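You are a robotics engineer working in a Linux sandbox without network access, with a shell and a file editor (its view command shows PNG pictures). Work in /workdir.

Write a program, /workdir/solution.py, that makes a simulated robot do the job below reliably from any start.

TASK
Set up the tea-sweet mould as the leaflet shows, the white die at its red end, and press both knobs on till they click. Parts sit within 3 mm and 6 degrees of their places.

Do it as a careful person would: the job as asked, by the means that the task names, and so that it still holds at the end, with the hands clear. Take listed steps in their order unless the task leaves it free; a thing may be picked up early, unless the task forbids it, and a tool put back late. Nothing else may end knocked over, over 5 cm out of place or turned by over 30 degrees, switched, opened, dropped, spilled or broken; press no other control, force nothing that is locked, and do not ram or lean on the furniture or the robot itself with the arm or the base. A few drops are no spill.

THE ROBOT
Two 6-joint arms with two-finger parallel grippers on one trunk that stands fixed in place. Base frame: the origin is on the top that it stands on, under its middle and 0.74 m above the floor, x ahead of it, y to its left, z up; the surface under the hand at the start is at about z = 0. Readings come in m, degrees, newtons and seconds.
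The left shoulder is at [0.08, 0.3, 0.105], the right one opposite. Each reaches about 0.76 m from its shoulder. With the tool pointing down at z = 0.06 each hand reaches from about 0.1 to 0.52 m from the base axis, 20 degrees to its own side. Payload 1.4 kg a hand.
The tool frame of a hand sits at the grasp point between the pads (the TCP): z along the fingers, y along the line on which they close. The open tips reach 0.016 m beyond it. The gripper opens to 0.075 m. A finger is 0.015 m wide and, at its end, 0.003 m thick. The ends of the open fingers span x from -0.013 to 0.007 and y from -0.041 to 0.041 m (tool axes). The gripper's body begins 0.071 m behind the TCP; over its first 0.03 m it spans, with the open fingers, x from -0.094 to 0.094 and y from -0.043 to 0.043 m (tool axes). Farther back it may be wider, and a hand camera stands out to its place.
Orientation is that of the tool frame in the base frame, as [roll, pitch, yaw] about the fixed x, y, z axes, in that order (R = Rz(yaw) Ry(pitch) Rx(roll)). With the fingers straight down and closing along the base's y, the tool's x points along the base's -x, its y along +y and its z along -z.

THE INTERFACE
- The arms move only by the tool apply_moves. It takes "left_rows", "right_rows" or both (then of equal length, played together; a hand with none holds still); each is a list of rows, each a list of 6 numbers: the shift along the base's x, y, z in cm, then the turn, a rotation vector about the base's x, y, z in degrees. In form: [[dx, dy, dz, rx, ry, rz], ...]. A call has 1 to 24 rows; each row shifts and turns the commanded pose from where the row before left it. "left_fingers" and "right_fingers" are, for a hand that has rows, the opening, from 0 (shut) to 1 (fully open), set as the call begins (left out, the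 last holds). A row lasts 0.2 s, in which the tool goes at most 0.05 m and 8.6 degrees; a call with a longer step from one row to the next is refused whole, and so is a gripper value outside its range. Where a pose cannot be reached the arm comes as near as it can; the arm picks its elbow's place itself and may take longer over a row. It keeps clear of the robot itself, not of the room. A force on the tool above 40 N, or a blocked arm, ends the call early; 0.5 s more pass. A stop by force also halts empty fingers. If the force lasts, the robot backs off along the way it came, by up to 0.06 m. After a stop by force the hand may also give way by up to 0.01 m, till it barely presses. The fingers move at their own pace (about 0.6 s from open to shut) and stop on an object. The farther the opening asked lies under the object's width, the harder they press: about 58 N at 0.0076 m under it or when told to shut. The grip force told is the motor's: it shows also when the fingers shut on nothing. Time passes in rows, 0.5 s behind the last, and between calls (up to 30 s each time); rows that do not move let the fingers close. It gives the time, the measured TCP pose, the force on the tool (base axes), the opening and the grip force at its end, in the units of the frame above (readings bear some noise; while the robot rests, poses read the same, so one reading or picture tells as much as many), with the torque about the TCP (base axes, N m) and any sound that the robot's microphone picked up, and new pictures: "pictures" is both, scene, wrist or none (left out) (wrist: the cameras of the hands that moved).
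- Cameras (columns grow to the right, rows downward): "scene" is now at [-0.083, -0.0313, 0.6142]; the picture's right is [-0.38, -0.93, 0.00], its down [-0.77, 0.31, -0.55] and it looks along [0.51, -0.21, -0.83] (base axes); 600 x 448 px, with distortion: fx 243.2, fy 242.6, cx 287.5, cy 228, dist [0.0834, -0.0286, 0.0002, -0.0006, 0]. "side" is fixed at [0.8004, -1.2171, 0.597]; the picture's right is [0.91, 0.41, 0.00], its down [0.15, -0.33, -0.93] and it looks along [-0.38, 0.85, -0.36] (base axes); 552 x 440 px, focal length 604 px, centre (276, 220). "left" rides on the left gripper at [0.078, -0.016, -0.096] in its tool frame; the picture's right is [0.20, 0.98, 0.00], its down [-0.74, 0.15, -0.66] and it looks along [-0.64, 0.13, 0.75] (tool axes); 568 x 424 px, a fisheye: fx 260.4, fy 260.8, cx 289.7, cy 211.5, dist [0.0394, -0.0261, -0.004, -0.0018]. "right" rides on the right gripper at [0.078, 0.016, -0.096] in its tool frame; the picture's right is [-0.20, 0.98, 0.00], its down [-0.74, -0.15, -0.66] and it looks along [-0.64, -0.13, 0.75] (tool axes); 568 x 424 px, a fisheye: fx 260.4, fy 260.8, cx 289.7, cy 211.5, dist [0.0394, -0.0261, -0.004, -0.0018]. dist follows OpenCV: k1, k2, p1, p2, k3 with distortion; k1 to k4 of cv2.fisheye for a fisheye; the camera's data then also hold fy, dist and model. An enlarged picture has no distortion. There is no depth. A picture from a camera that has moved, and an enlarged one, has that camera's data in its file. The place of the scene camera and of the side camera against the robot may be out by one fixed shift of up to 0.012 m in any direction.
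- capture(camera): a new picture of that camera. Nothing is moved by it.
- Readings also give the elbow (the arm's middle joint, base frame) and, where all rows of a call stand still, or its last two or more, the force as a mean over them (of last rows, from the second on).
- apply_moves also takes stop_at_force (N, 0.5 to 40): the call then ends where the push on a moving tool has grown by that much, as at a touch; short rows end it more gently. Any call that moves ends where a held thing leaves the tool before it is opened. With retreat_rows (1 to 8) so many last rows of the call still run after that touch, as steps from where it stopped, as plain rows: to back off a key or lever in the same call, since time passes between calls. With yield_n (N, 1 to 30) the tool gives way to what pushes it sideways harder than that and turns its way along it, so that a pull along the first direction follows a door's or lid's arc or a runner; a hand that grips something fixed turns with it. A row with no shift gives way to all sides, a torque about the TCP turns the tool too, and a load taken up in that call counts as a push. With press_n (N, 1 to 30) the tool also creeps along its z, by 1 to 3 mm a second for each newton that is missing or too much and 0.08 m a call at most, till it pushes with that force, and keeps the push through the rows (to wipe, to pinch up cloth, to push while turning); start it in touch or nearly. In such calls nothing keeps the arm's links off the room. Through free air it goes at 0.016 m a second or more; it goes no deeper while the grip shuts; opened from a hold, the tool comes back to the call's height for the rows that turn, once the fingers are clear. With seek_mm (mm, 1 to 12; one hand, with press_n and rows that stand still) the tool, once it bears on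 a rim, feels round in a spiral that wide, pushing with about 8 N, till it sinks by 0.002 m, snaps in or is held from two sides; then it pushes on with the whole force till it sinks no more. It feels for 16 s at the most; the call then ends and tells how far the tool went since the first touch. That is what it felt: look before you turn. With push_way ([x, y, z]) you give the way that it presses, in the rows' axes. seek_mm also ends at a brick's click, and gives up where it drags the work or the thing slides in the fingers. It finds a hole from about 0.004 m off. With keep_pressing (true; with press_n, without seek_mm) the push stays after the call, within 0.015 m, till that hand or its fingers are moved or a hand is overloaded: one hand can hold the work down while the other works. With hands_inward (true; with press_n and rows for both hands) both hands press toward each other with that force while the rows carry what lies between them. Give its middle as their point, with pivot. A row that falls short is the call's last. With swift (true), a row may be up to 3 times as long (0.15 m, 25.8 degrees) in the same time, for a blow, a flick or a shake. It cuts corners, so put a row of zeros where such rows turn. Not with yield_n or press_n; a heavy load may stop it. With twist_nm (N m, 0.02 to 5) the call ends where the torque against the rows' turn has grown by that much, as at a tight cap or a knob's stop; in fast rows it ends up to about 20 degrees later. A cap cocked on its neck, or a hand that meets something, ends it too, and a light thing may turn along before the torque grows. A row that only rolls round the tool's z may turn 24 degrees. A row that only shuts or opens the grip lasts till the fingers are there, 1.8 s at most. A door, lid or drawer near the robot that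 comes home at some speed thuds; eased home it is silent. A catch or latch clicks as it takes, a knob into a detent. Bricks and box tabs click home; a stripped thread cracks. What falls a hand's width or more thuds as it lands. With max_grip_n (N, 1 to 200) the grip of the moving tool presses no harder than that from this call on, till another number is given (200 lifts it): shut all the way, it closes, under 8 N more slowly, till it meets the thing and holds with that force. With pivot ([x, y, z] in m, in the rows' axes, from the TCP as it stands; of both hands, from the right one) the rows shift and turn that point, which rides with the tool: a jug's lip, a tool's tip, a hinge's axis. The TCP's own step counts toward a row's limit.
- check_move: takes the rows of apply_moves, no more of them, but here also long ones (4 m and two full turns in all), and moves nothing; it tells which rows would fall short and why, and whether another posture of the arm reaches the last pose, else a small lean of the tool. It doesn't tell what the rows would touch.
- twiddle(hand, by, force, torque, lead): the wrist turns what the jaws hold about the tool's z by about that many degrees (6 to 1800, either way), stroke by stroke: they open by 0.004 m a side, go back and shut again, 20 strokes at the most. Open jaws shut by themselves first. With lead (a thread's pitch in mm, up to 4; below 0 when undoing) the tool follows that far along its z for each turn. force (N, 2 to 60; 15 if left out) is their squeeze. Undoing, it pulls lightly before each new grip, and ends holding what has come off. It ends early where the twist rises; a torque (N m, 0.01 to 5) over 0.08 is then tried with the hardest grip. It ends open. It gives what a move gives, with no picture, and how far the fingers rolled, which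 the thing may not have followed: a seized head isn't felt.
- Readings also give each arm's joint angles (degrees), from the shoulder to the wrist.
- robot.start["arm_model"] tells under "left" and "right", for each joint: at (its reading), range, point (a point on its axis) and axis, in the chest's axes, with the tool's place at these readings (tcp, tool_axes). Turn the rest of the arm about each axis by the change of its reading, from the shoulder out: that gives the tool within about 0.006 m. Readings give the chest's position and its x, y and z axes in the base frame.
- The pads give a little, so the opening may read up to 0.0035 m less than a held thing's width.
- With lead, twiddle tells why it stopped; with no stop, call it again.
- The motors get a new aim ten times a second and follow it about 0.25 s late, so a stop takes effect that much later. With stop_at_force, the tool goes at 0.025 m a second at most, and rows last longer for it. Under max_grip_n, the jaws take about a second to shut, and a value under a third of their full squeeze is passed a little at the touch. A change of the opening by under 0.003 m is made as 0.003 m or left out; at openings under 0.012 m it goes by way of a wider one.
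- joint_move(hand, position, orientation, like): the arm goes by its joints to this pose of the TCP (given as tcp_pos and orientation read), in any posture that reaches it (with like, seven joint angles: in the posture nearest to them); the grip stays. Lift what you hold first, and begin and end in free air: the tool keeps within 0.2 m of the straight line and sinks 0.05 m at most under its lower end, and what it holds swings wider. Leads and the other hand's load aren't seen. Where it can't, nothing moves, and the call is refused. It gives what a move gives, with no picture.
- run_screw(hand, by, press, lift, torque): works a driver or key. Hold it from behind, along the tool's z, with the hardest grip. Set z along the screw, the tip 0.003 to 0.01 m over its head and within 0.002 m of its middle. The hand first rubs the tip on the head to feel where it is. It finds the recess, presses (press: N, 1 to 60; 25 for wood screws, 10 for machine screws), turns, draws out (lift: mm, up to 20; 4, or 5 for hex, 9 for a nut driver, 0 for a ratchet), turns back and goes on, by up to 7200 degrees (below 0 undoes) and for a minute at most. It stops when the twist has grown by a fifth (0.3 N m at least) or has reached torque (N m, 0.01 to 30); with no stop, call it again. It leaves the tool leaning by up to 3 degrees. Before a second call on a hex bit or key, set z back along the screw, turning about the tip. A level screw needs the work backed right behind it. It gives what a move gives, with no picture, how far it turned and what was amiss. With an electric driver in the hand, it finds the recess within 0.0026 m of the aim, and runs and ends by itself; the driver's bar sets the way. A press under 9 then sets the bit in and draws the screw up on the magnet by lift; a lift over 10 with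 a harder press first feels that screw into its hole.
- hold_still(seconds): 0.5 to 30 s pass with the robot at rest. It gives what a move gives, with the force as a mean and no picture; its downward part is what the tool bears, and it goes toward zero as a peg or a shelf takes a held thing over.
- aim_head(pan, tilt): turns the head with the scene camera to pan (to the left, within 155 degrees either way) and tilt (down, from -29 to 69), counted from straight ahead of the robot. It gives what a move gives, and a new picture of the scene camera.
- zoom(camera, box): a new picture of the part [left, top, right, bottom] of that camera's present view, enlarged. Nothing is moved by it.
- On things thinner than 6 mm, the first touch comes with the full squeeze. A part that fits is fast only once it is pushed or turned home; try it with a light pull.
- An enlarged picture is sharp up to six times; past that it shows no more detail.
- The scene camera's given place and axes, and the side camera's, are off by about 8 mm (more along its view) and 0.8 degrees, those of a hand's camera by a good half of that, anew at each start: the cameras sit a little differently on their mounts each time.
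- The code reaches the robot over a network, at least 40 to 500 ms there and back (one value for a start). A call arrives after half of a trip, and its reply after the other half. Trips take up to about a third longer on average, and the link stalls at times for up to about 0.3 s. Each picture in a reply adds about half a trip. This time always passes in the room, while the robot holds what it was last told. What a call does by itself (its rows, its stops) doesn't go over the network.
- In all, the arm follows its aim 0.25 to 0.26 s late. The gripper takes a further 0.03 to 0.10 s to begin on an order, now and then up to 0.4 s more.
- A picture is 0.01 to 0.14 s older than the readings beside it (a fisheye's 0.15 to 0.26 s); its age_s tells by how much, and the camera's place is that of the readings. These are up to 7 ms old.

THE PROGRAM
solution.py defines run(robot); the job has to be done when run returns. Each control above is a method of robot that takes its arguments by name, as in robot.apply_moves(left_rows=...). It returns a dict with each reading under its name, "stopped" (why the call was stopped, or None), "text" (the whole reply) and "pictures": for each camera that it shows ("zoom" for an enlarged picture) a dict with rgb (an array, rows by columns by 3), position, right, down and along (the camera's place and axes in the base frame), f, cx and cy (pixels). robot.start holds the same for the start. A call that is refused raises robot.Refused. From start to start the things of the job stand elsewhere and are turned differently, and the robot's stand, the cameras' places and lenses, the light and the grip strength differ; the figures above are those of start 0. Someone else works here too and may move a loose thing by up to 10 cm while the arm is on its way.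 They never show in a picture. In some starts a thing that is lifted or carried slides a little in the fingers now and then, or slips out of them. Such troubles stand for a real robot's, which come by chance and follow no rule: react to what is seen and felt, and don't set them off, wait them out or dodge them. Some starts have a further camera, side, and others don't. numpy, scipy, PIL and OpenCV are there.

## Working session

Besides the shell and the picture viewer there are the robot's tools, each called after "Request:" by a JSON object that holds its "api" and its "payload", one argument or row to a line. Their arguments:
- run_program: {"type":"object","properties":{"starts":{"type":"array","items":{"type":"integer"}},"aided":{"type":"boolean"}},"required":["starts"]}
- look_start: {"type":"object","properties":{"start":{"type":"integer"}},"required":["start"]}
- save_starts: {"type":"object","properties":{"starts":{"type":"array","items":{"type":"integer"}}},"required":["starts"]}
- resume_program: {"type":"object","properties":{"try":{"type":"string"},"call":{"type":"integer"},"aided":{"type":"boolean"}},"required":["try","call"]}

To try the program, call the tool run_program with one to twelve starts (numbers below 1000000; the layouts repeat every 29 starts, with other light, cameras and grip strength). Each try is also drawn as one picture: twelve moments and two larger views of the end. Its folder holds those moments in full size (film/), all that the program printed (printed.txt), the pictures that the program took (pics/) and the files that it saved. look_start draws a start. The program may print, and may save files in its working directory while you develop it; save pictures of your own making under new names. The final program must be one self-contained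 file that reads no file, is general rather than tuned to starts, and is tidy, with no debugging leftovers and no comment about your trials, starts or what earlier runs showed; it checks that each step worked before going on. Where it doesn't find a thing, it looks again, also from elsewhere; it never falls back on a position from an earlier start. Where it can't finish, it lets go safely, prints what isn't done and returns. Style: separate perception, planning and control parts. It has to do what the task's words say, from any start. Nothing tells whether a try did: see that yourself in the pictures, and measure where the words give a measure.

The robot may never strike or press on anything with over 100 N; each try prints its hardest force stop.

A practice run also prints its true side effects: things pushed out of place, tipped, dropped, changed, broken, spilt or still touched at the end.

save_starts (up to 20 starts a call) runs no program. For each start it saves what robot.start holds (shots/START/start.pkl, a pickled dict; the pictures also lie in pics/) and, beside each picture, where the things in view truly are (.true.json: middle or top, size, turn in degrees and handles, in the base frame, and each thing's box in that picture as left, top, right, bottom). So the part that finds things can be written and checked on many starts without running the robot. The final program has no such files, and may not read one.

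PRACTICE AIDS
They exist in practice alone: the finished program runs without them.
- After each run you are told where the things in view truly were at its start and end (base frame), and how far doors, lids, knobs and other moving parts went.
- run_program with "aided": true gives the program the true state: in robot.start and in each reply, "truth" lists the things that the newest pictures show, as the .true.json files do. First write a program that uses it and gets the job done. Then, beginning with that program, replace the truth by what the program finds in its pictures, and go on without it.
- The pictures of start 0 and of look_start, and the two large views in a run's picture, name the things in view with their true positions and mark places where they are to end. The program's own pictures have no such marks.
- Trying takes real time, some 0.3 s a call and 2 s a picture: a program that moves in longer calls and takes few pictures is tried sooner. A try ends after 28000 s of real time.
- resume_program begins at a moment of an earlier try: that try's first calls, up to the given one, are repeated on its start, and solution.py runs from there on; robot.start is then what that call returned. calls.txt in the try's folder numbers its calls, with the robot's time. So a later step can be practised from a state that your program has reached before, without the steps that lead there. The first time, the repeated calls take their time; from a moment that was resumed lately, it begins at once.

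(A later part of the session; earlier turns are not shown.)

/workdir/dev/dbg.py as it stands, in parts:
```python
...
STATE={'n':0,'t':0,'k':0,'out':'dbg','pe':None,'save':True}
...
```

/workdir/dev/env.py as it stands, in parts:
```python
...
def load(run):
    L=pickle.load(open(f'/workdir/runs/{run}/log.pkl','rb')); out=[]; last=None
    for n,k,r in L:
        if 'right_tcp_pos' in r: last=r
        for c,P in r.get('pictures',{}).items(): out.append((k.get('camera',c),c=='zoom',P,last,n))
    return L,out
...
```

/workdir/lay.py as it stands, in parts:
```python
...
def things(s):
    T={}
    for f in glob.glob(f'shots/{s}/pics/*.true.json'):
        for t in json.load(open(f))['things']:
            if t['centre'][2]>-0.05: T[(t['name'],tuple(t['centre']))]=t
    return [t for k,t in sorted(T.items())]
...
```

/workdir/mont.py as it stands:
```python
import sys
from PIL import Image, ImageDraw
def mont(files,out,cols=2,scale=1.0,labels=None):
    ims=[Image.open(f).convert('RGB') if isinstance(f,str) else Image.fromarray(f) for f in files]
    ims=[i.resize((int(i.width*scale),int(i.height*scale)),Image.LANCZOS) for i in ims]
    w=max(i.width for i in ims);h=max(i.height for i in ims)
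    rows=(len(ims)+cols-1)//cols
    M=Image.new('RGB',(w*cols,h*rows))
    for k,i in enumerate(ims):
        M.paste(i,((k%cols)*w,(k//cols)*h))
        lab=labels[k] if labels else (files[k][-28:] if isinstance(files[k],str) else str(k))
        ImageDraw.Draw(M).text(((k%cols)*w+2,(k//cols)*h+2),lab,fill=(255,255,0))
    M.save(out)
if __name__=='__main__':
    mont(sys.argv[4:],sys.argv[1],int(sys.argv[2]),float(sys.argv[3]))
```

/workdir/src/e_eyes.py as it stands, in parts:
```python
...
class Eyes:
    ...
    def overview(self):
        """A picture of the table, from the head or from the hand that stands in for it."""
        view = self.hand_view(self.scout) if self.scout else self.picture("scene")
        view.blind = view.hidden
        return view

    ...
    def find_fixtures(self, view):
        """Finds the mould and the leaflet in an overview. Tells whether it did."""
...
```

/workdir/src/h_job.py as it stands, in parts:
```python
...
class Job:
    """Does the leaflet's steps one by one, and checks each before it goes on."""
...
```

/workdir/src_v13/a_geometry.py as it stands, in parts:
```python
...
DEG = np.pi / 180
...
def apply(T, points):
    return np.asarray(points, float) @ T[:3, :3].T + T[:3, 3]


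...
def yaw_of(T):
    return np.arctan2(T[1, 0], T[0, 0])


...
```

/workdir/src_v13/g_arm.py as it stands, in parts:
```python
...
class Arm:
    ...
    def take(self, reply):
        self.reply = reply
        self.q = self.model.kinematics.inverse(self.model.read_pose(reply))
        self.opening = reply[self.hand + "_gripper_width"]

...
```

Request:
{"api": "run_program", "payload": {
  "starts": [390,381,3,9,18,21,26,0,12,22]
}}

```text
start 390: the program ran to its end; ended at 38 s after 15 calls; force stops 0; side effects: none; picture: runs/052_start390/film.png
truly, at the start (base frame, m): sweet mould base middle [0.286, -0.14, 0.038], turned -91.0 degrees; rest stick middle [0.405, -0.44, 0.018], turned 0.0 degrees; rest stick middle [0.35, -0.44, 0.018], turned 0.0 degrees; white flower die middle [0.333, 0.129, 0.027], turned -102.0 degrees; yellow flower die middle [0.286, 0.204, 0.027], turned -102.0 degrees; green flower die middle [0.458, 0.091, 0.02], turned -175.0 degrees; pink flower die middle [0.273, 0.142, 0.027], turned -102.0 degrees; blue flower die middle [0.512, 0.245, 0.02], turned -13.0 degrees; black flower die middle [0.347, 0.191, 0.027], turned -102.0 degrees; six-hole board middle [0.398, -0.143, 0.01], turned -96.0 degrees; wooden knob middle [0.304, -0.378, 0.02], turned 78.0 degrees; wooden knob middle [0.285, -0.472, 0.02], turned -90.0 degrees; die tray middle [0.34, 0.16, 0.006], turned -102.0 degrees; fittings tray middle [0.34, -0.44, 0.006], turned -90.0 degrees; tea-sweet mould leaflet middle [0.606, -0.137, 0.133], turned -91.0 degrees; short end board middle [0.305, -0.275, -0.318], turned -90.0 degrees
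truly, at the end (base frame, m): sweet mould base middle [0.286, -0.14, 0.038], turned -91.0 degrees; rest stick middle [0.405, -0.44, 0.018], turned 0.0 degrees; rest stick middle [0.35, -0.44, 0.018], turned 0.0 degrees; white flower die middle [0.333, 0.129, 0.027], turned -102.0 degrees; yellow flower die middle [0.286, 0.204, 0.027], turned -102.0 degrees; green flower die middle [0.458, 0.091, 0.02], turned -175.0 degrees; pink flower die middle [0.273, 0.142, 0.027], turned -102.0 degrees; blue flower die middle [0.512, 0.245, 0.02], turned -13.0 degrees; black flower die middle [0.347, 0.191, 0.027], turned -102.0 degrees; six-hole board middle [0.398, -0.143, 0.01], turned -96.0 degrees; wooden knob middle [0.304, -0.378, 0.02], turned 78.0 degrees; wooden knob middle [0.285, -0.472, 0.02], turned -90.0 degrees; fittings tray middle [0.34, -0.44, 0.006], turned -90.0 degrees
(-70, -30, 90, 65, 75, 60) [-69.9 -29.6  90.1  65.6  75.3  59.3]
(-45, -30, 90, 65, 75, 60) [-45.  -29.8  90.   65.   74.9  59.8]
(-15, -30, 90, 65, 75, 60) [-14.7 -30.   89.8  65.3  75.3  59.9]
(30, -30, 90, 65, 75, 60) [ 30.1 -30.2  90.1  65.4  75.2  60.2]
(45, -30, 90, 78, 60, 60) [ 45.6 -30.2  90.   77.3  60.8  60.1]
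(30, -15, 75, 60, 90, 0) [ 30.1 -15.3  75.6  60.3  89.6   0.6]
[-70.4   7.6  89.7  81.5  89.5   0.4]

start 381: the program ran to its end; ended at 31 s after 15 calls; force stops 0; side effects: none; picture: runs/052_start381/film.png
truly, at the start (base frame, m): sweet mould base middle [0.369, -0.166, 0.038], turned -45.0 degrees; rest stick middle [0.814, -0.297, 0.011], turned -153.0 degrees; rest stick middle [0.629, -0.346, 0.018], turned 45.0 degrees; white flower die middle [0.203, 0.034, 0.027], turned -44.0 degrees; yellow flower die middle [0.114, 0.033, 0.027], turned -44.0 degrees; green flower die middle [0.312, 0.098, 0.02], turned -143.0 degrees; pink flower die middle [0.16, -0.011, 0.027], turned -44.0 degrees; blue flower die middle [0.237, 0.102, 0.027], turned -11.0 degrees; black flower die middle [0.157, 0.078, 0.027], turned -44.0 degrees; six-hole board middle [0.479, -0.086, 0.01], turned -41.0 degrees; wooden knob middle [0.43, -0.376, 0.013], turned -143.0 degrees; wooden knob middle [0.539, -0.363, 0.02], turned -19.0 degrees; fittings tray middle [0.622, -0.354, 0.006], turned -45.0 degrees; tea-sweet mould leaflet middle [0.581, 0.066, 0.133], turned -45.0 degrees; die tray middle [0.18, 0.056, 0.006], turned -44.0 degrees
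truly, at the end (base frame, m): sweet mould base middle [0.369, -0.166, 0.038], turned -45.0 degrees; rest stick middle [0.814, -0.297, 0.011], turned -153.0 degrees; rest stick middle [0.629, -0.346, 0.018], turned 45.0 degrees; white flower die middle [0.203, 0.034, 0.027], turned -44.0 degrees; yellow flower die middle [0.114, 0.033, 0.027], turned -44.0 degrees; green flower die middle [0.312, 0.098, 0.02], turned -143.0 degrees; pink flower die middle [0.16, -0.011, 0.027], turned -44.0 degrees; blue flower die middle [0.237, 0.102, 0.027], turned -11.0 degrees; black flower die middle [0.157, 0.078, 0.027], turned -44.0 degrees; six-hole board middle [0.479, -0.086, 0.01], turned -41.0 degrees; wooden knob middle [0.43, -0.376, 0.013], turned -143.0 degrees; wooden knob middle [0.539, -0.363, 0.02], turned -19.0 degrees
(-70, -30, 90, 65, 75, 60) [-69.9 -29.7  90.5  65.2  75.3  59.7]
(-45, -30, 90, 65, 75, 60) [-45.5 -29.9  90.1  65.   74.9  59.8]
(-15, -30, 90, 65, 75, 60) [-15.  -30.   90.1  65.1  74.9  59.9]
(30, -30, 90, 65, 75, 60) [ 30.1 -30.   90.   65.1  75.1  60. ]
(45, -30, 90, 78, 60, 60) [ 44.8 -29.9  89.8  77.3  60.6  59.8]
(30, -15, 75, 60, 90, 0) [ 30.  -15.3  75.6  60.4  89.6   0.2]
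[-70.5   8.1  89.8  81.4  89.7   0.3]

start 3: the program ran to its end; ended at 34 s after 15 calls; force stops 0; side effects: none; picture: runs/052_start3/film.png
truly, at the start (base frame, m): sweet mould base middle [0.358, -0.185, 0.038], turned -44.0 degrees; rest stick middle [0.628, -0.193, 0.011], turned -136.0 degrees; rest stick middle [0.618, -0.349, 0.018], turned 42.0 degrees; white flower die middle [0.221, 0.048, 0.027], turned -45.0 degrees; yellow flower die middle [0.132, 0.049, 0.027], turned -45.0 degrees; green flower die middle [0.372, 0.056, 0.02], turned -142.0 degrees; pink flower die middle [0.177, 0.004, 0.027], turned -45.0 degrees; blue flower die middle [0.339, 0.141, 0.02], turned 132.0 degrees; black flower die middle [0.175, 0.093, 0.027], turned -45.0 degrees; six-hole board middle [0.444, -0.12, 0.01], turned -50.0 degrees; wooden knob middle [0.358, -0.487, 0.013], turned -152.0 degrees; wooden knob middle [0.591, -0.416, 0.02], turned -48.0 degrees; fittings tray middle [0.611, -0.356, 0.006], turned -48.0 degrees; tea-sweet mould leaflet middle [0.597, 0.05, 0.133], turned -43.0 degrees; die tray middle [0.198, 0.071, 0.006], turned -45.0 degrees
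truly, at the end (base frame, m): sweet mould base middle [0.358, -0.185, 0.038], turned -44.0 degrees; rest stick middle [0.628, -0.193, 0.011], turned -136.0 degrees; rest stick middle [0.618, -0.349, 0.018], turned 42.0 degrees; white flower die middle [0.221, 0.048, 0.027], turned -45.0 degrees; yellow flower die middle [0.132, 0.049, 0.027], turned -45.0 degrees; green flower die middle [0.372, 0.056, 0.02], turned -142.0 degrees; pink flower die middle [0.177, 0.004, 0.027], turned -45.0 degrees; blue flower die middle [0.339, 0.141, 0.02], turned 132.0 degrees; black flower die middle [0.175, 0.093, 0.027], turned -45.0 degrees; six-hole board middle [0.444, -0.12, 0.01], turned -50.0 degrees; wooden knob middle [0.358, -0.487, 0.013], turned -152.0 degrees; wooden knob middle [0.591, -0.416, 0.02], turned -48.0 degrees
(-70, -30, 90, 65, 75, 60) [-69.9 -29.7  90.3  65.6  75.7  59.4]
(-45, -30, 90, 65, 75, 60) [-44.4 -29.7  89.7  65.1  75.6  60.1]
(-15, -30, 90, 65, 75, 60) [-15.2 -29.9  89.9  64.8  74.6  59.6]
(30, -30, 90, 65, 75, 60) [ 29.5 -30.1  89.8  65.5  74.4  59.6]
(45, -30, 90, 78, 60, 60) [ 44.3 -29.8  89.6  77.9  59.8  59.3]
(30, -15, 75, 60, 90, 0) [ 30.1 -15.   75.2  60.7  89.6   0.3]
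[-70.7   7.5  89.7  81.2  89.3   0. ]

start 9: the program ran to its end; ended at 34 s after 15 calls; force stops 0; side effects: none; picture: runs/052_start9/film.png
truly, at the start (base frame, m): sweet mould base middle [0.381, -0.18, 0.038], turned -49.0 degrees; rest stick middle [0.671, -0.309, 0.018], turned 42.0 degrees; rest stick middle [0.63, -0.346, 0.018], turned 42.0 degrees; white flower die middle [0.22, 0.043, 0.027], turned -46.0 degrees; yellow flower die middle [0.131, 0.046, 0.027], turned -46.0 degrees; green flower die middle [0.264, 0.086, 0.027], turned -46.0 degrees; pink flower die middle [0.175, 0.0, 0.027], turned -46.0 degrees; blue flower die middle [0.433, 0.199, 0.02], turned -180.0 degrees; black flower die middle [0.175, 0.089, 0.027], turned -46.0 degrees; six-hole board middle [0.467, -0.101, 0.01], turned -48.0 degrees; wooden knob middle [0.394, -0.435, 0.013], turned 117.0 degrees; wooden knob middle [0.604, -0.413, 0.02], turned -48.0 degrees; fittings tray middle [0.623, -0.353, 0.006], turned -48.0 degrees; die tray middle [0.197, 0.066, 0.006], turned -46.0 degrees; tea-sweet mould leaflet middle [0.618, 0.011, 0.133], turned -46.0 degrees
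truly, at the end (base frame, m): sweet mould base middle [0.381, -0.18, 0.038], turned -49.0 degrees; rest stick middle [0.671, -0.309, 0.018], turned 42.0 degrees; rest stick middle [0.63, -0.346, 0.018], turned 42.0 degrees; white flower die middle [0.22, 0.043, 0.027], turned -46.0 degrees; yellow flower die middle [0.131, 0.046, 0.027], turned -46.0 degrees; green flower die middle [0.264, 0.086, 0.027], turned -46.0 degrees; pink flower die middle [0.175, 0.0, 0.027], turned -46.0 degrees; blue flower die middle [0.433, 0.199, 0.02], turned -180.0 degrees; black flower die middle [0.175, 0.089, 0.027], turned -46.0 degrees; six-hole board middle [0.467, -0.101, 0.01], turned -48.0 degrees; wooden knob middle [0.394, -0.435, 0.013], turned 117.0 degrees; wooden knob middle [0.604, -0.413, 0.02], turned -48.0 degrees
(-70, -30, 90, 65, 75, 60) [-70.1 -29.7  90.4  65.7  75.3  59.3]
(-45, -30, 90, 65, 75, 60) [-45.2 -29.9  90.   65.6  74.9  59.8]
(-15, -30, 90, 65, 75, 60) [-15.7 -30.   90.   65.3  74.4  59.4]
(30, -30, 90, 65, 75, 60) [ 29.9 -30.2  90.   65.3  74.8  59.7]
(45, -30, 90, 78, 60, 60) [ 44.5 -29.9  89.8  77.5  60.3  59.4]
(30, -15, 75, 60, 90, 0) [ 29.9 -15.2  75.3  60.7  89.4   0.5]
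[-70.4   7.7  89.5  81.4  89.6   0.4]

start 18: the program ran to its end; ended at 36 s after 15 calls; force stops 0; side effects: none; picture: runs/052_start18/film.png
truly, at the start (base frame, m): sweet mould base middle [0.365, -0.161, 0.038], turned -44.0 degrees; rest stick middle [0.761, -0.271, 0.011], turned 63.0 degrees; rest stick middle [0.62, -0.36, 0.018], turned 45.0 degrees; white flower die middle [0.221, 0.048, 0.027], turned -45.0 degrees; yellow flower die middle [0.132, 0.049, 0.027], turned -45.0 degrees; green flower die middle [0.304, 0.228, 0.02], turned -143.0 degrees; pink flower die middle [0.177, 0.004, 0.027], turned -45.0 degrees; blue flower die middle [0.221, 0.16, 0.027], turned 94.0 degrees; black flower die middle [0.175, 0.093, 0.027], turned -45.0 degrees; six-hole board middle [0.453, -0.118, 0.01], turned -46.0 degrees; wooden knob middle [0.33, -0.454, 0.013], turned -49.0 degrees; wooden knob middle [0.596, -0.428, 0.02], turned -45.0 degrees; fittings tray middle [0.613, -0.367, 0.006], turned -45.0 degrees; die tray middle [0.198, 0.071, 0.006], turned -45.0 degrees; tea-sweet mould leaflet middle [0.586, 0.034, 0.133], turned -47.0 degrees
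truly, at the end (base frame, m): sweet mould base middle [0.365, -0.161, 0.038], turned -44.0 degrees; rest stick middle [0.761, -0.271, 0.011], turned 63.0 degrees; rest stick middle [0.62, -0.36, 0.018], turned 45.0 degrees; white flower die middle [0.221, 0.048, 0.027], turned -45.0 degrees; yellow flower die middle [0.132, 0.049, 0.027], turned -45.0 degrees; green flower die middle [0.304, 0.228, 0.02], turned -143.0 degrees; pink flower die middle [0.177, 0.004, 0.027], turned -45.0 degrees; blue flower die middle [0.221, 0.16, 0.027], turned 94.0 degrees; black flower die middle [0.175, 0.093, 0.027], turned -45.0 degrees; six-hole board middle [0.453, -0.118, 0.01], turned -46.0 degrees; wooden knob middle [0.33, -0.454, 0.013], turned -49.0 degrees; wooden knob middle [0.596, -0.428, 0.02], turned -45.0 degrees
(-70, -30, 90, 65, 75, 60) [-70.4 -30.1  90.2  65.1  74.9  59.6]
(-45, -30, 90, 65, 75, 60) [-46.  -29.8  90.1  65.1  74.4  59.7]
(-15, -30, 90, 65, 75, 60) [-14.4 -29.9  90.1  64.8  75.3  60.3]
(30, -30, 90, 65, 75, 60) [ 29.8 -30.1  89.9  64.9  75.1  60. ]
(45, -30, 90, 78, 60, 60) [ 44.4 -29.9  90.   77.8  60.1  59.6]
(30, -15, 75, 60, 90, 0) [ 30.  -14.9  74.9  60.3  89.9   0.2]
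[-70.3   7.8  90.4  81.4  89.6   0.2]

start 21: the program ran to its end; ended at 32 s after 15 calls; force stops 0; side effects: none; picture: runs/052_start21/film.png
truly, at the start (base frame, m): sweet mould base middle [0.387, -0.165, 0.038], turned -45.0 degrees; rest stick middle [0.668, -0.308, 0.018], turned 45.0 degrees; rest stick middle [0.629, -0.346, 0.018], turned 45.0 degrees; white flower die middle [0.208, 0.037, 0.027], turned -37.0 degrees; yellow flower die middle [0.119, 0.026, 0.027], turned -37.0 degrees; green flower die middle [0.344, 0.209, 0.02], turned 139.0 degrees; pink flower die middle [0.171, -0.012, 0.027], turned -37.0 degrees; blue flower die middle [0.221, 0.21, 0.02], turned -159.0 degrees; black flower die middle [0.157, 0.076, 0.027], turned -37.0 degrees; six-hole board middle [0.465, -0.1, 0.01], turned -48.0 degrees; wooden knob middle [0.367, -0.403, 0.013], turned -23.0 degrees; wooden knob middle [0.606, -0.415, 0.02], turned -45.0 degrees; fittings tray middle [0.622, -0.354, 0.006], turned -45.0 degrees; tea-sweet mould leaflet middle [0.593, 0.051, 0.133], turned -46.0 degrees; die tray middle [0.182, 0.057, 0.006], turned -37.0 degrees
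truly, at the end (base frame, m): sweet mould base middle [0.387, -0.165, 0.038], turned -45.0 degrees; rest stick middle [0.668, -0.308, 0.018], turned 45.0 degrees; rest stick middle [0.629, -0.346, 0.018], turned 45.0 degrees; white flower die middle [0.208, 0.037, 0.027], turned -37.0 degrees; yellow flower die middle [0.119, 0.026, 0.027], turned -37.0 degrees; green flower die middle [0.344, 0.209, 0.02], turned 139.0 degrees; pink flower die middle [0.171, -0.012, 0.027], turned -37.0 degrees; blue flower die middle [0.221, 0.21, 0.02], turned -159.0 degrees; black flower die middle [0.157, 0.076, 0.027], turned -37.0 degrees; six-hole board middle [0.465, -0.1, 0.01], turned -48.0 degrees; wooden knob middle [0.367, -0.403, 0.013], turned -23.0 degrees; wooden knob middle [0.606, -0.415, 0.02], turned -45.0 degrees
(-70, -30, 90, 65, 75, 60) [-70.  -30.   91.1  65.1  75.2  59.4]
(-45, -30, 90, 65, 75, 60) [-44.5 -29.7  90.   64.9  75.5  60.2]
(-15, -30, 90, 65, 75, 60) [-14.4 -30.1  90.1  64.6  75.4  60.5]
(30, -30, 90, 65, 75, 60) [ 29.8 -30.1  89.8  65.4  74.8  59.8]
(45, -30, 90, 78, 60, 60) [ 44.3 -30.1  89.7  77.7  60.1  59.4]
(30, -15, 75, 60, 90, 0) [ 30.2 -15.   74.9  61.1  89.3   0.2]
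[-70.4   7.9  89.4  81.5  89.6   0.2]

start 26: the program ran to its end; ended at 33 s after 15 calls; force stops 0; side effects: none; picture: runs/052_start26/film.png
truly, at the start (base frame, m): sweet mould base middle [0.371, -0.171, 0.038], turned -49.0 degrees; rest stick middle [0.625, -0.19, 0.011], turned -137.0 degrees; rest stick middle [0.629, -0.346, 0.018], turned 45.0 degrees; white flower die middle [0.203, 0.042, 0.027], turned -52.0 degrees; yellow flower die middle [0.114, 0.054, 0.027], turned -52.0 degrees; green flower die middle [0.34, 0.191, 0.02], turned 134.0 degrees; pink flower die middle [0.154, 0.004, 0.027], turned -52.0 degrees; blue flower die middle [0.212, 0.131, 0.027], turned -52.0 degrees; black flower die middle [0.163, 0.092, 0.027], turned -52.0 degrees; six-hole board middle [0.444, -0.096, 0.01], turned -43.0 degrees; wooden knob middle [0.296, -0.424, 0.013], turned -2.0 degrees; wooden knob middle [0.606, -0.415, 0.02], turned -45.0 degrees; fittings tray middle [0.622, -0.354, 0.006], turned -45.0 degrees; tea-sweet mould leaflet middle [0.583, 0.039, 0.133], turned -43.0 degrees; die tray middle [0.183, 0.067, 0.006], turned -52.0 degrees
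truly, at the end (base frame, m): sweet mould base middle [0.371, -0.171, 0.038], turned -49.0 degrees; rest stick middle [0.625, -0.19, 0.011], turned -137.0 degrees; rest stick middle [0.629, -0.346, 0.018], turned 45.0 degrees; white flower die middle [0.203, 0.042, 0.027], turned -52.0 degrees; yellow flower die middle [0.114, 0.054, 0.027], turned -52.0 degrees; green flower die middle [0.34, 0.191, 0.02], turned 134.0 degrees; pink flower die middle [0.154, 0.004, 0.027], turned -52.0 degrees; blue flower die middle [0.212, 0.131, 0.027], turned -52.0 degrees; black flower die middle [0.163, 0.092, 0.027], turned -52.0 degrees; six-hole board middle [0.444, -0.096, 0.01], turned -43.0 degrees; wooden knob middle [0.296, -0.424, 0.013], turned -2.0 degrees; wooden knob middle [0.606, -0.415, 0.02], turned -45.0 degrees
(-70, -30, 90, 65, 75, 60) [-70.  -29.9  90.1  65.4  75.4  59.6]
(-45, -30, 90, 65, 75, 60) [-45.4 -30.2  90.2  65.2  74.9  60. ]
(-15, -30, 90, 65, 75, 60) [-15.3 -30.2  90.2  65.1  74.8  60. ]
(30, -30, 90, 65, 75, 60) [ 30.  -30.   90.4  64.9  75.   60. ]
(45, -30, 90, 78, 60, 60) [ 44.5 -29.8  89.6  78.   60.3  59.5]
(30, -15, 75, 60, 90, 0) [ 30.3 -15.   75.   60.9  89.5   0.4]
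[-70.5   7.7  89.8  81.6  89.5   0.2]

start 0: the program ran to its end; ended at 32 s after 15 calls; force stops 0; side effects: none; picture: runs/052_start0/film.png
truly, at the start (base frame, m): sweet mould base middle [0.27, -0.15, 0.038], turned -94.0 degrees; rest stick middle [0.519, -0.445, 0.011], turned -50.0 degrees; rest stick middle [0.339, -0.449, 0.018], turned 2.0 degrees; white flower die middle [0.337, 0.134, 0.027], turned -91.0 degrees; yellow flower die middle [0.276, 0.199, 0.027], turned -91.0 degrees; green flower die middle [0.467, 0.05, 0.02], turned -44.0 degrees; pink flower die middle [0.275, 0.135, 0.027], turned -91.0 degrees; blue flower die middle [0.4, 0.197, 0.027], turned -91.0 degrees; black flower die middle [0.338, 0.198, 0.027], turned -91.0 degrees; six-hole board middle [0.37, -0.143, 0.01], turned -90.0 degrees; wooden knob middle [0.273, -0.42, 0.02], turned -88.0 degrees; wooden knob middle [0.275, -0.484, 0.02], turned -88.0 degrees; fittings tray middle [0.329, -0.449, 0.006], turned -88.0 degrees; die tray middle [0.337, 0.166, 0.006], turned -91.0 degrees
truly, at the end (base frame, m): sweet mould base middle [0.27, -0.15, 0.038], turned -94.0 degrees; rest stick middle [0.519, -0.445, 0.011], turned -50.0 degrees; rest stick middle [0.339, -0.449, 0.018], turned 2.0 degrees; white flower die middle [0.337, 0.134, 0.027], turned -91.0 degrees; yellow flower die middle [0.276, 0.199, 0.027], turned -91.0 degrees; green flower die middle [0.467, 0.05, 0.02], turned -44.0 degrees; pink flower die middle [0.275, 0.135, 0.027], turned -91.0 degrees; blue flower die middle [0.4, 0.197, 0.027], turned -91.0 degrees; black flower die middle [0.338, 0.198, 0.027], turned -91.0 degrees; six-hole board middle [0.37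, -0.143, 0.01], turned -90.0 degrees; wooden knob middle [0.273, -0.42, 0.02], turned -88.0 degrees; wooden knob middle [0.275, -0.484, 0.02], turned -88.0 degrees; fittings tray middle [0.329, -0.449, 0.006], turned -88.0 degrees
(-70, -30, 90, 65, 75, 60) [-70.2 -29.7  90.1  65.5  75.1  59.4]
(-45, -30, 90, 65, 75, 60) [-45.5 -30.2  90.3  65.4  75.   60. ]
(-15, -30, 90, 65, 75, 60) [-15.1 -30.2  90.5  65.1  75.1  60.2]
(30, -30, 90, 65, 75, 60) [ 29.  -29.7  89.7  65.1  74.5  59.9]
(45, -30, 90, 78, 60, 60) [ 44.8 -29.9  89.9  77.7  60.3  60. ]
(30, -15, 75, 60, 90, 0) [ 30.1 -15.5  75.8  60.4  89.6   0.3]
[-70.1   7.8  90.4  81.4  89.6   0.2]

start 12: the program ran to its end; ended at 34 s after 15 calls; force stops 0; side effects: none; picture: runs/052_start12/film.png
truly, at the start (base frame, m): sweet mould base middle [0.285, -0.133, 0.038], turned -88.0 degrees; rest stick middle [0.402, -0.43, 0.018], turned 3.0 degrees; rest stick middle [0.347, -0.433, 0.018], turned 3.0 degrees; white flower die middle [0.34, 0.128, 0.027], turned -90.0 degrees; yellow flower die middle [0.278, 0.192, 0.027], turned -90.0 degrees; green flower die middle [0.438, 0.071, 0.02], turned -55.0 degrees; pink flower die middle [0.278, 0.128, 0.027], turned -90.0 degrees; blue flower die middle [0.519, 0.162, 0.02], turned 56.0 degrees; black flower die middle [0.34, 0.192, 0.027], turned -90.0 degrees; six-hole board middle [0.38, -0.144, 0.01], turned -92.0 degrees; wooden knob middle [0.253, -0.378, 0.02], turned 91.0 degrees; wooden knob middle [0.284, -0.468, 0.02], turned -87.0 degrees; die tray middle [0.34, 0.16, 0.006], turned -90.0 degrees; fittings tray middle [0.337, -0.433, 0.006], turned -87.0 degrees; tea-sweet mould leaflet middle [0.599, -0.116, 0.133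], turned -92.0 degrees
truly, at the end (base frame, m): sweet mould base middle [0.285, -0.133, 0.038], turned -88.0 degrees; rest stick middle [0.402, -0.43, 0.018], turned 3.0 degrees; rest stick middle [0.347, -0.433, 0.018], turned 3.0 degrees; white flower die middle [0.34, 0.128, 0.027], turned -90.0 degrees; yellow flower die middle [0.278, 0.192, 0.027], turned -90.0 degrees; green flower die middle [0.438, 0.071, 0.02], turned -55.0 degrees; pink flower die middle [0.278, 0.128, 0.027], turned -90.0 degrees; blue flower die middle [0.519, 0.162, 0.02], turned 56.0 degrees; black flower die middle [0.34, 0.192, 0.027], turned -90.0 degrees; six-hole board middle [0.38, -0.144, 0.01], turned -92.0 degrees; wooden knob middle [0.253, -0.378, 0.02], turned 91.0 degrees; wooden knob middle [0.284, -0.468, 0.02], turned -87.0 degrees; fittings tray middle [0.337, -0.433, 0.006], turned -87.0 degrees
(-70, -30, 90, 65, 75, 60) [-70.3 -29.9  90.   65.2  75.1  59.4]
(-45, -30, 90, 65, 75, 60) [-45.2 -30.1  90.2  65.5  75.3  60.1]
(-15, -30, 90, 65, 75, 60) [-15.  -29.8  89.7  65.4  74.9  60.1]
(30, -30, 90, 65, 75, 60) [ 30.1 -30.   90.1  65.1  75.3  60.3]
(45, -30, 90, 78, 60, 60) [ 44.7 -29.8  90.2  77.3  60.2  60. ]
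(30, -15, 75, 60, 90, 0) [ 30.4 -14.9  74.6  61.1  89.7   0.6]
[-70.    8.   90.2  81.5  89.6   0.7]

start 22: the program ran to its end; ended at 35 s after 15 calls; force stops 0; side effects: none; picture: runs/052_start22/film.png
truly, at the start (base frame, m): sweet mould base middle [0.298, -0.122, 0.038], turned -89.0 degrees; rest stick middle [0.385, -0.436, 0.018], turned 1.0 degrees; rest stick middle [0.33, -0.437, 0.018], turned 1.0 degrees; white flower die middle [0.34, 0.128, 0.027], turned -90.0 degrees; yellow flower die middle [0.278, 0.192, 0.027], turned -90.0 degrees; green flower die middle [0.402, 0.128, 0.027], turned -90.0 degrees; pink flower die middle [0.08, 0.042, 0.02], turned 81.0 degrees; blue flower die middle [0.402, 0.192, 0.027], turned -90.0 degrees; black flower die middle [0.34, 0.192, 0.027], turned -90.0 degrees; six-hole board middle [0.413, -0.119, 0.01], turned -91.0 degrees; wooden knob middle [0.245, -0.386, 0.02], turned 150.0 degrees; wooden knob middle [0.265, -0.47, 0.02], turned -89.0 degrees; fittings tray middle [0.32, -0.437, 0.006], turned -89.0 degrees; die tray middle [0.34, 0.16, 0.006], turned -90.0 degrees
truly, at the end (base frame, m): sweet mould base middle [0.298, -0.122, 0.038], turned -89.0 degrees; rest stick middle [0.385, -0.436, 0.018], turned 1.0 degrees; rest stick middle [0.33, -0.437, 0.018], turned 1.0 degrees; white flower die middle [0.34, 0.128, 0.027], turned -90.0 degrees; yellow flower die middle [0.278, 0.192, 0.027], turned -90.0 degrees; green flower die middle [0.402, 0.128, 0.027], turned -90.0 degrees; pink flower die middle [0.08, 0.042, 0.02], turned 81.0 degrees; blue flower die middle [0.402, 0.192, 0.027], turned -90.0 degrees; black flower die middle [0.34, 0.192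, 0.027], turned -90.0 degrees; six-hole board middle [0.413, -0.119, 0.01], turned -91.0 degrees; wooden knob middle [0.245, -0.386, 0.02], turned 150.0 degrees; wooden knob middle [0.265, -0.47, 0.02], turned -89.0 degrees; fittings tray middle [0.32, -0.437, 0.006], turned -89.0 degrees
(-70, -30, 90, 65, 75, 60) [-70.  -30.   90.4  65.3  75.2  59.3]
(-45, -30, 90, 65, 75, 60) [-44.8 -29.9  90.   65.4  75.6  60.4]
(-15, -30, 90, 65, 75, 60) [-15.2 -29.8  89.8  65.4  75.   60.3]
(30, -30, 90, 65, 75, 60) [ 29.7 -30.1  90.3  64.7  74.8  60.3]
(45, -30, 90, 78, 60, 60) [ 44.7 -29.7  89.7  77.7  60.3  60.1]
(30, -15, 75, 60, 90, 0) [ 30.3 -15.1  74.9  60.8  89.7   0.4]
[-70.1   7.6  90.   81.2  89.6   0.2]
```

```bash
cd /workdir; cat > dev/q36.py <<'E'
exec(open('/workdir/dev/env.py').read())
ims=[]
for s in (390,381):
    st,shots=pickle.load(open(f'runs/052_start{s}/perch.pkl','rb'))
    ims.append(np.hstack([cv2.resize(P['rgb'],None,fx=.42,fy=.42,interpolation=cv2.INTER_AREA) for q,r,P in shots]))
cv2.imwrite('v/m.png',np.vstack(ims)[...,::-1])
E
python dev/q36.py
```

```text
(no output)
```

View /workdir/v/m.png

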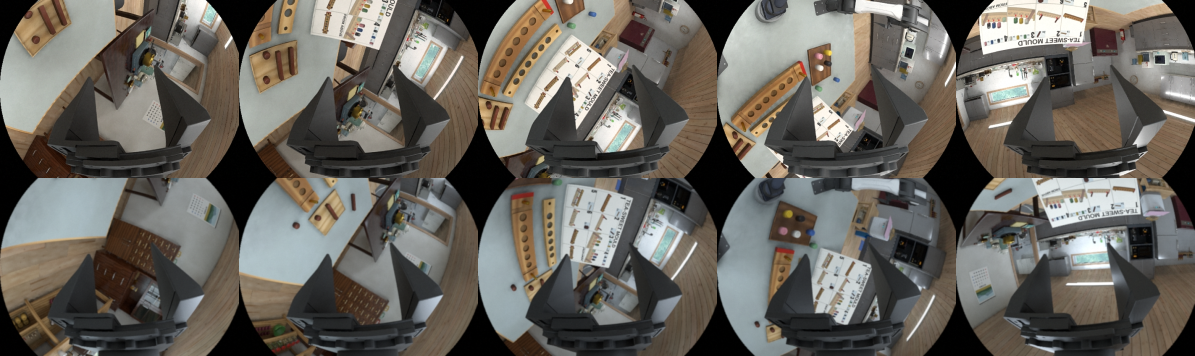

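```bash
cd /workdir; cat > dev/q36.py <<'E'
"""Fixtures from the perch pictures of run 052."""
exec(open('/workdir/dev/env.py').read())
from lay import things
import shutil; shutil.rmtree('v/dbg',ignore_errors=True)
class Fake:
    Refused=Exception
    def capture(s,camera): return {'pictures':{camera:s.P}}
for s in map(int,sys.argv[1:] or (390,381,3,9,18,21,26,0,12,22)):
    st,shots=pickle.load(open(f'runs/052_start{s}/perch.pkl','rb'))
    tr={t['name']:t for t in things(s%29)}
    M=[t for n,t in tr.items() if 'mould base' in n][0]; L=[t for n,t in tr.items() if 'leaflet' in n]
    for k in (2,3,1):
        r=Fake(); r.start=st; job=Job(r); arm=job.arms[0]; job.eyes.scout=arm
        arm.take(shots[k][1]); r.P=shots[k][2]; STATE['n']=s*10+k
        t=time.time(); ok=job.eyes.find_fixtures(job.eyes.overview())
        w=job.world; msg=''
        if w.mould is not None: msg+=f" mould {(w.mould[:2,3]-M['centre'][:2])*1000} {yaw_of(w.mould)/DEG-M['yaw']:.1f}"
        if w.leaflet is not None and L: msg+=f" leaflet {(apply(w.leaflet,(0,.09,0))[:2]-L[0]['centre'][:2])*1000} {yaw_of(w.leaflet)/DEG-L[0]['yaw']:.1f}"
        print('==',s,k,ok,msg,f'{time.time()-t:.1f}s',flush=True)
E
python dev/q36.py 2>&1 | cut -c1-190; sed -n 60,75p dev/dbg.py; grep -n "LEAFLET" src/c_shapes.py; grep -n "class Leaflet" -A32 src/c_shapes.py
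```

```text
== 390 2 False  0.1s
[3903 0s] mould: 225 366 [1.1946361, 11.743215] [ 243.16 -164.38  -16.22] [  0.     0.   -16.22  12.72  -1.77   0.2 ]
[3903 0s] leaflet: []
== 390 3 False  0.6s
== 390 1 False  0.1s
[3812 0s] mould: 365 402 [1.0764692, 12.944345] [ 341.05 -167.56  -20.42] [  0.     0.   -20.42  -2.89   3.2    0.08]
[3812 0s] leaflet: []
== 381 2 False  0.5s
[3813 0s] mould: 200 243 [0.07141684, 0.98669136] [ 340.82 -189.92  -20.92] [  0.     0.   -20.92  -3.73   1.07   0.03]
== 381 3 False  0.3s
== 381 1 False  0.1s
[32 0s] mould: 390 412 [1.2171327, 12.70533] [ 366.37 -224.89  -12.95] [  0.     0.   -12.95  -5.08  -2.5   -0.11]
[32 0s] leaflet: []
== 3 2 False  0.5s
[33 0s] mould: 147 207 [0.032614384, 0.76811934] [ 350.18 -181.49   -9.44] [ 0.    0.   -9.44 -3.43 -2.65 -0.08]
== 3 3 False  0.3s
== 3 1 False  0.1s
[92 0s] mould: 385 412 [1.0731126, 13.520249] [ 363.43 -169.67  -20.28] [  0.     0.   -20.28  -2.34   4.12   0.08]
[92 0s] leaflet: []
== 9 2 False  0.4s
[93 0s] mould: 208 219 [0.95130193, 13.717847] [ 356.75 -180.15  -28.36] [  0.     0.   -28.36  -4.04   3.45   0.12]
[93 0s] leaflet: []
== 9 3 False  0.3s
== 9 1 False  0.1s
[182 0s] mould: 392 402 [1.2681681, 12.610895] [ 386.68 -178.63    2.31] [ 0.    0.    2.31 -0.04 -3.16 -0.  ]
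[182 0s] leaflet: [0.72, 0.23]
[182 0s] fixtures: [ 371.61 -166.39] -45.38 [594.85  22.     0.  ] -48.95
== 18 2 True  mould [ 6.61 -5.39] -1.4 leaflet [  8.85 -12.  ] -2.0 1.5s
== 18 3 False  0.1s
== 18 1 False  0.1s
[212 0s] mould: 395 412 [1.2440735, 13.470403] [ 381.2  -178.27  -11.16] [  0.     0.   -11.16  -2.45  -0.91  -0.02]
[212 0s] leaflet: [0.83]
[212 0s] fixtures: [ 389.36 -161.61] -42.35 [583.94  60.23   0.  ] -44.5
== 21 2 True  mould [2.36 3.39] 2.7 leaflet [-9.06  9.23] 1.5 1.0s
== 21 3 False  0.1s
== 21 1 False  0.1s
[262 0s] mould: 394 402 [1.484634, 13.09626] [ 369.58 -171.09   -1.83] [ 0.    0.   -1.83 -0.46 -0.57 -0.  ]
[262 0s] leaflet: [0.85, 0.15]
[262 0s] fixtures: [ 369.55 -166.44] -47.23 [574.25  46.26   0.  ] -41.65
== 26 2 True  mould [-1.45  4.56] 1.8 leaflet [-8.75  7.26] 1.3 1.2s
== 26 3 False  0.1s
== 26 1 False  0.1s
[2 0s] mould: 397 400 [1.1604056, 10.704567] [ 265.94 -132.18    8.84] [ 0.    0.    8.84  0.08  2.36 -0.  ]
[2 0s] leaflet: [0.85, 0.29]
[2 0s] fixtures: [ 262.92 -148.83] -93.4 [ 613.38 -138.08    0.  ] -89.24
== 0 2 True  mould [-7.08  1.17] 0.6 1.7s
[3 0s] mould: 373 381 [1.2261403, 11.2609] [ 261.24 -137.25    7.71] [ 0.    0.    7.71 -0.52  2.17  0.01]
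[3 0s] leaflet: [0.12, 0.14]
== 0 3 False  0.9s
== 0 1 False  0.1s
== 12 2 False  0.1s
[123 0s] mould: 361 374 [1.3206855, 12.532923] [ 272.18 -122.56    8.74] [ 0.    0.    8.74 -0.5   2.69  0.01]
[123 0s] leaflet: [0.16, 0.23]
== 12 3 False  1.1s
== 12 1 False  0.1s
== 22 2 False  0.1s
[223 0s] mould: 307 342 [0.84809035, 16.57472] [ 280.11 -100.17   23.01] [ 0.    0.   23.01  0.38  4.53 -0.02]
[223 0s] leaflet: [0.16, 0.24, 0.16, 0.11]
== 22 3 False  2.1s
== 22 1 False  0.1s
def out():
    if STATE['out']!='dbg': return sys.stdout
    if 'f' not in STATE: STATE['f']=open('dbg.txt','w')
    return STATE['f']
SKIP=("left_","right_","chest","head","t:","right joints","left joints")
def dbg_reply(arm,reply):
    extra=[l for l in reply['text'].splitlines() if not l.startswith(SKIP)]
    if extra or reply['stopped']: dbg('reply',[],[],reply['stopped'],extra,[k for k in reply if not k.startswith(SKIP+('text','pictures','stopped')) and k!='t'])
def dbg_trace(e):
    import traceback
    dbg('MISHAP',[],[],repr(e))
    if type(e).__name__!='Mishap': traceback.print_exc(file=out()); print('BUG',repr(e))
def dbg_checkpoint(job,left):
    w,e=job.world,job.eyes
    st=dict(left=len(left),mould=w.mould,leaflet=w.leaflet,parts=[(p.T,p.seat) for p in w.parts],eyes={k:v for k,v in e.__dict__.items() if k not in('robot','world','decoys','glimpses')},active=job.active and job.active.hand,
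      arms=[dict(model={k:v for k,v in a.model.__dict__.items() if k!='kinematics'},kin=a.model.kinematics.__dict__,rest={k:v for k,v in a.__dict__.items() if k in('command','adrift','bias')}) for a in job.arms])
239:LEAFLET = Leaflet()
206:class Leaflet(Kind):
207-    """The leaflet on its stand. Its origin is the middle of its lower edge, and it leans towards +y."""
208-
209-    FACE = np.array([(-210, 0, 1), (210, 0, 1), (210, 149, 264), (-210, 149, 264)])
210-
211-    def __init__(self):
212-        super().__init__("leaflet", "white", Hull([*self.FACE, (-210, 193, 0), (210, 193, 0)]))
213-
214-    def edges(self, eye):
215-        return outline(self.FACE * MM, eye, 120)
216-
217-    def probes(self, eye):
218-        middle = self.FACE.mean(0) * MM
219-        rim = self.edges(eye)[0][::2] - middle
220-        return middle + np.vstack([rim * 0.92, rim[::3] * 0.5]), middle + rim * 1.08
221-
222-
223-class Mast(Kind):
224-    """The foot of the mast that bears the robot's head. It is known by the dark square block on it."""
225-
226-    solid_colour = False
227-    POLE = Hull(np.vstack([circle((x, 0, z), radius, 12)[0] / MM
228-                           for x, z, radius in ((0, 110, 32), (0, 80, 32), (-160, 550, 20))]))
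229-
230-    def __init__(self):
231-        super().__init__("mast", None, Cylinder((50, 0), (50, 80)))
232-
233-    def edges(self, eye):
234-        return joined([line((34, -27, 80), (34, 27, 80), 20)] + [line((-27, y, 80), (27, y, 80), 20) for y in (-34, 34)])
235-
236-
237-MAST = Mast()
238-MOULD = Mould()
```

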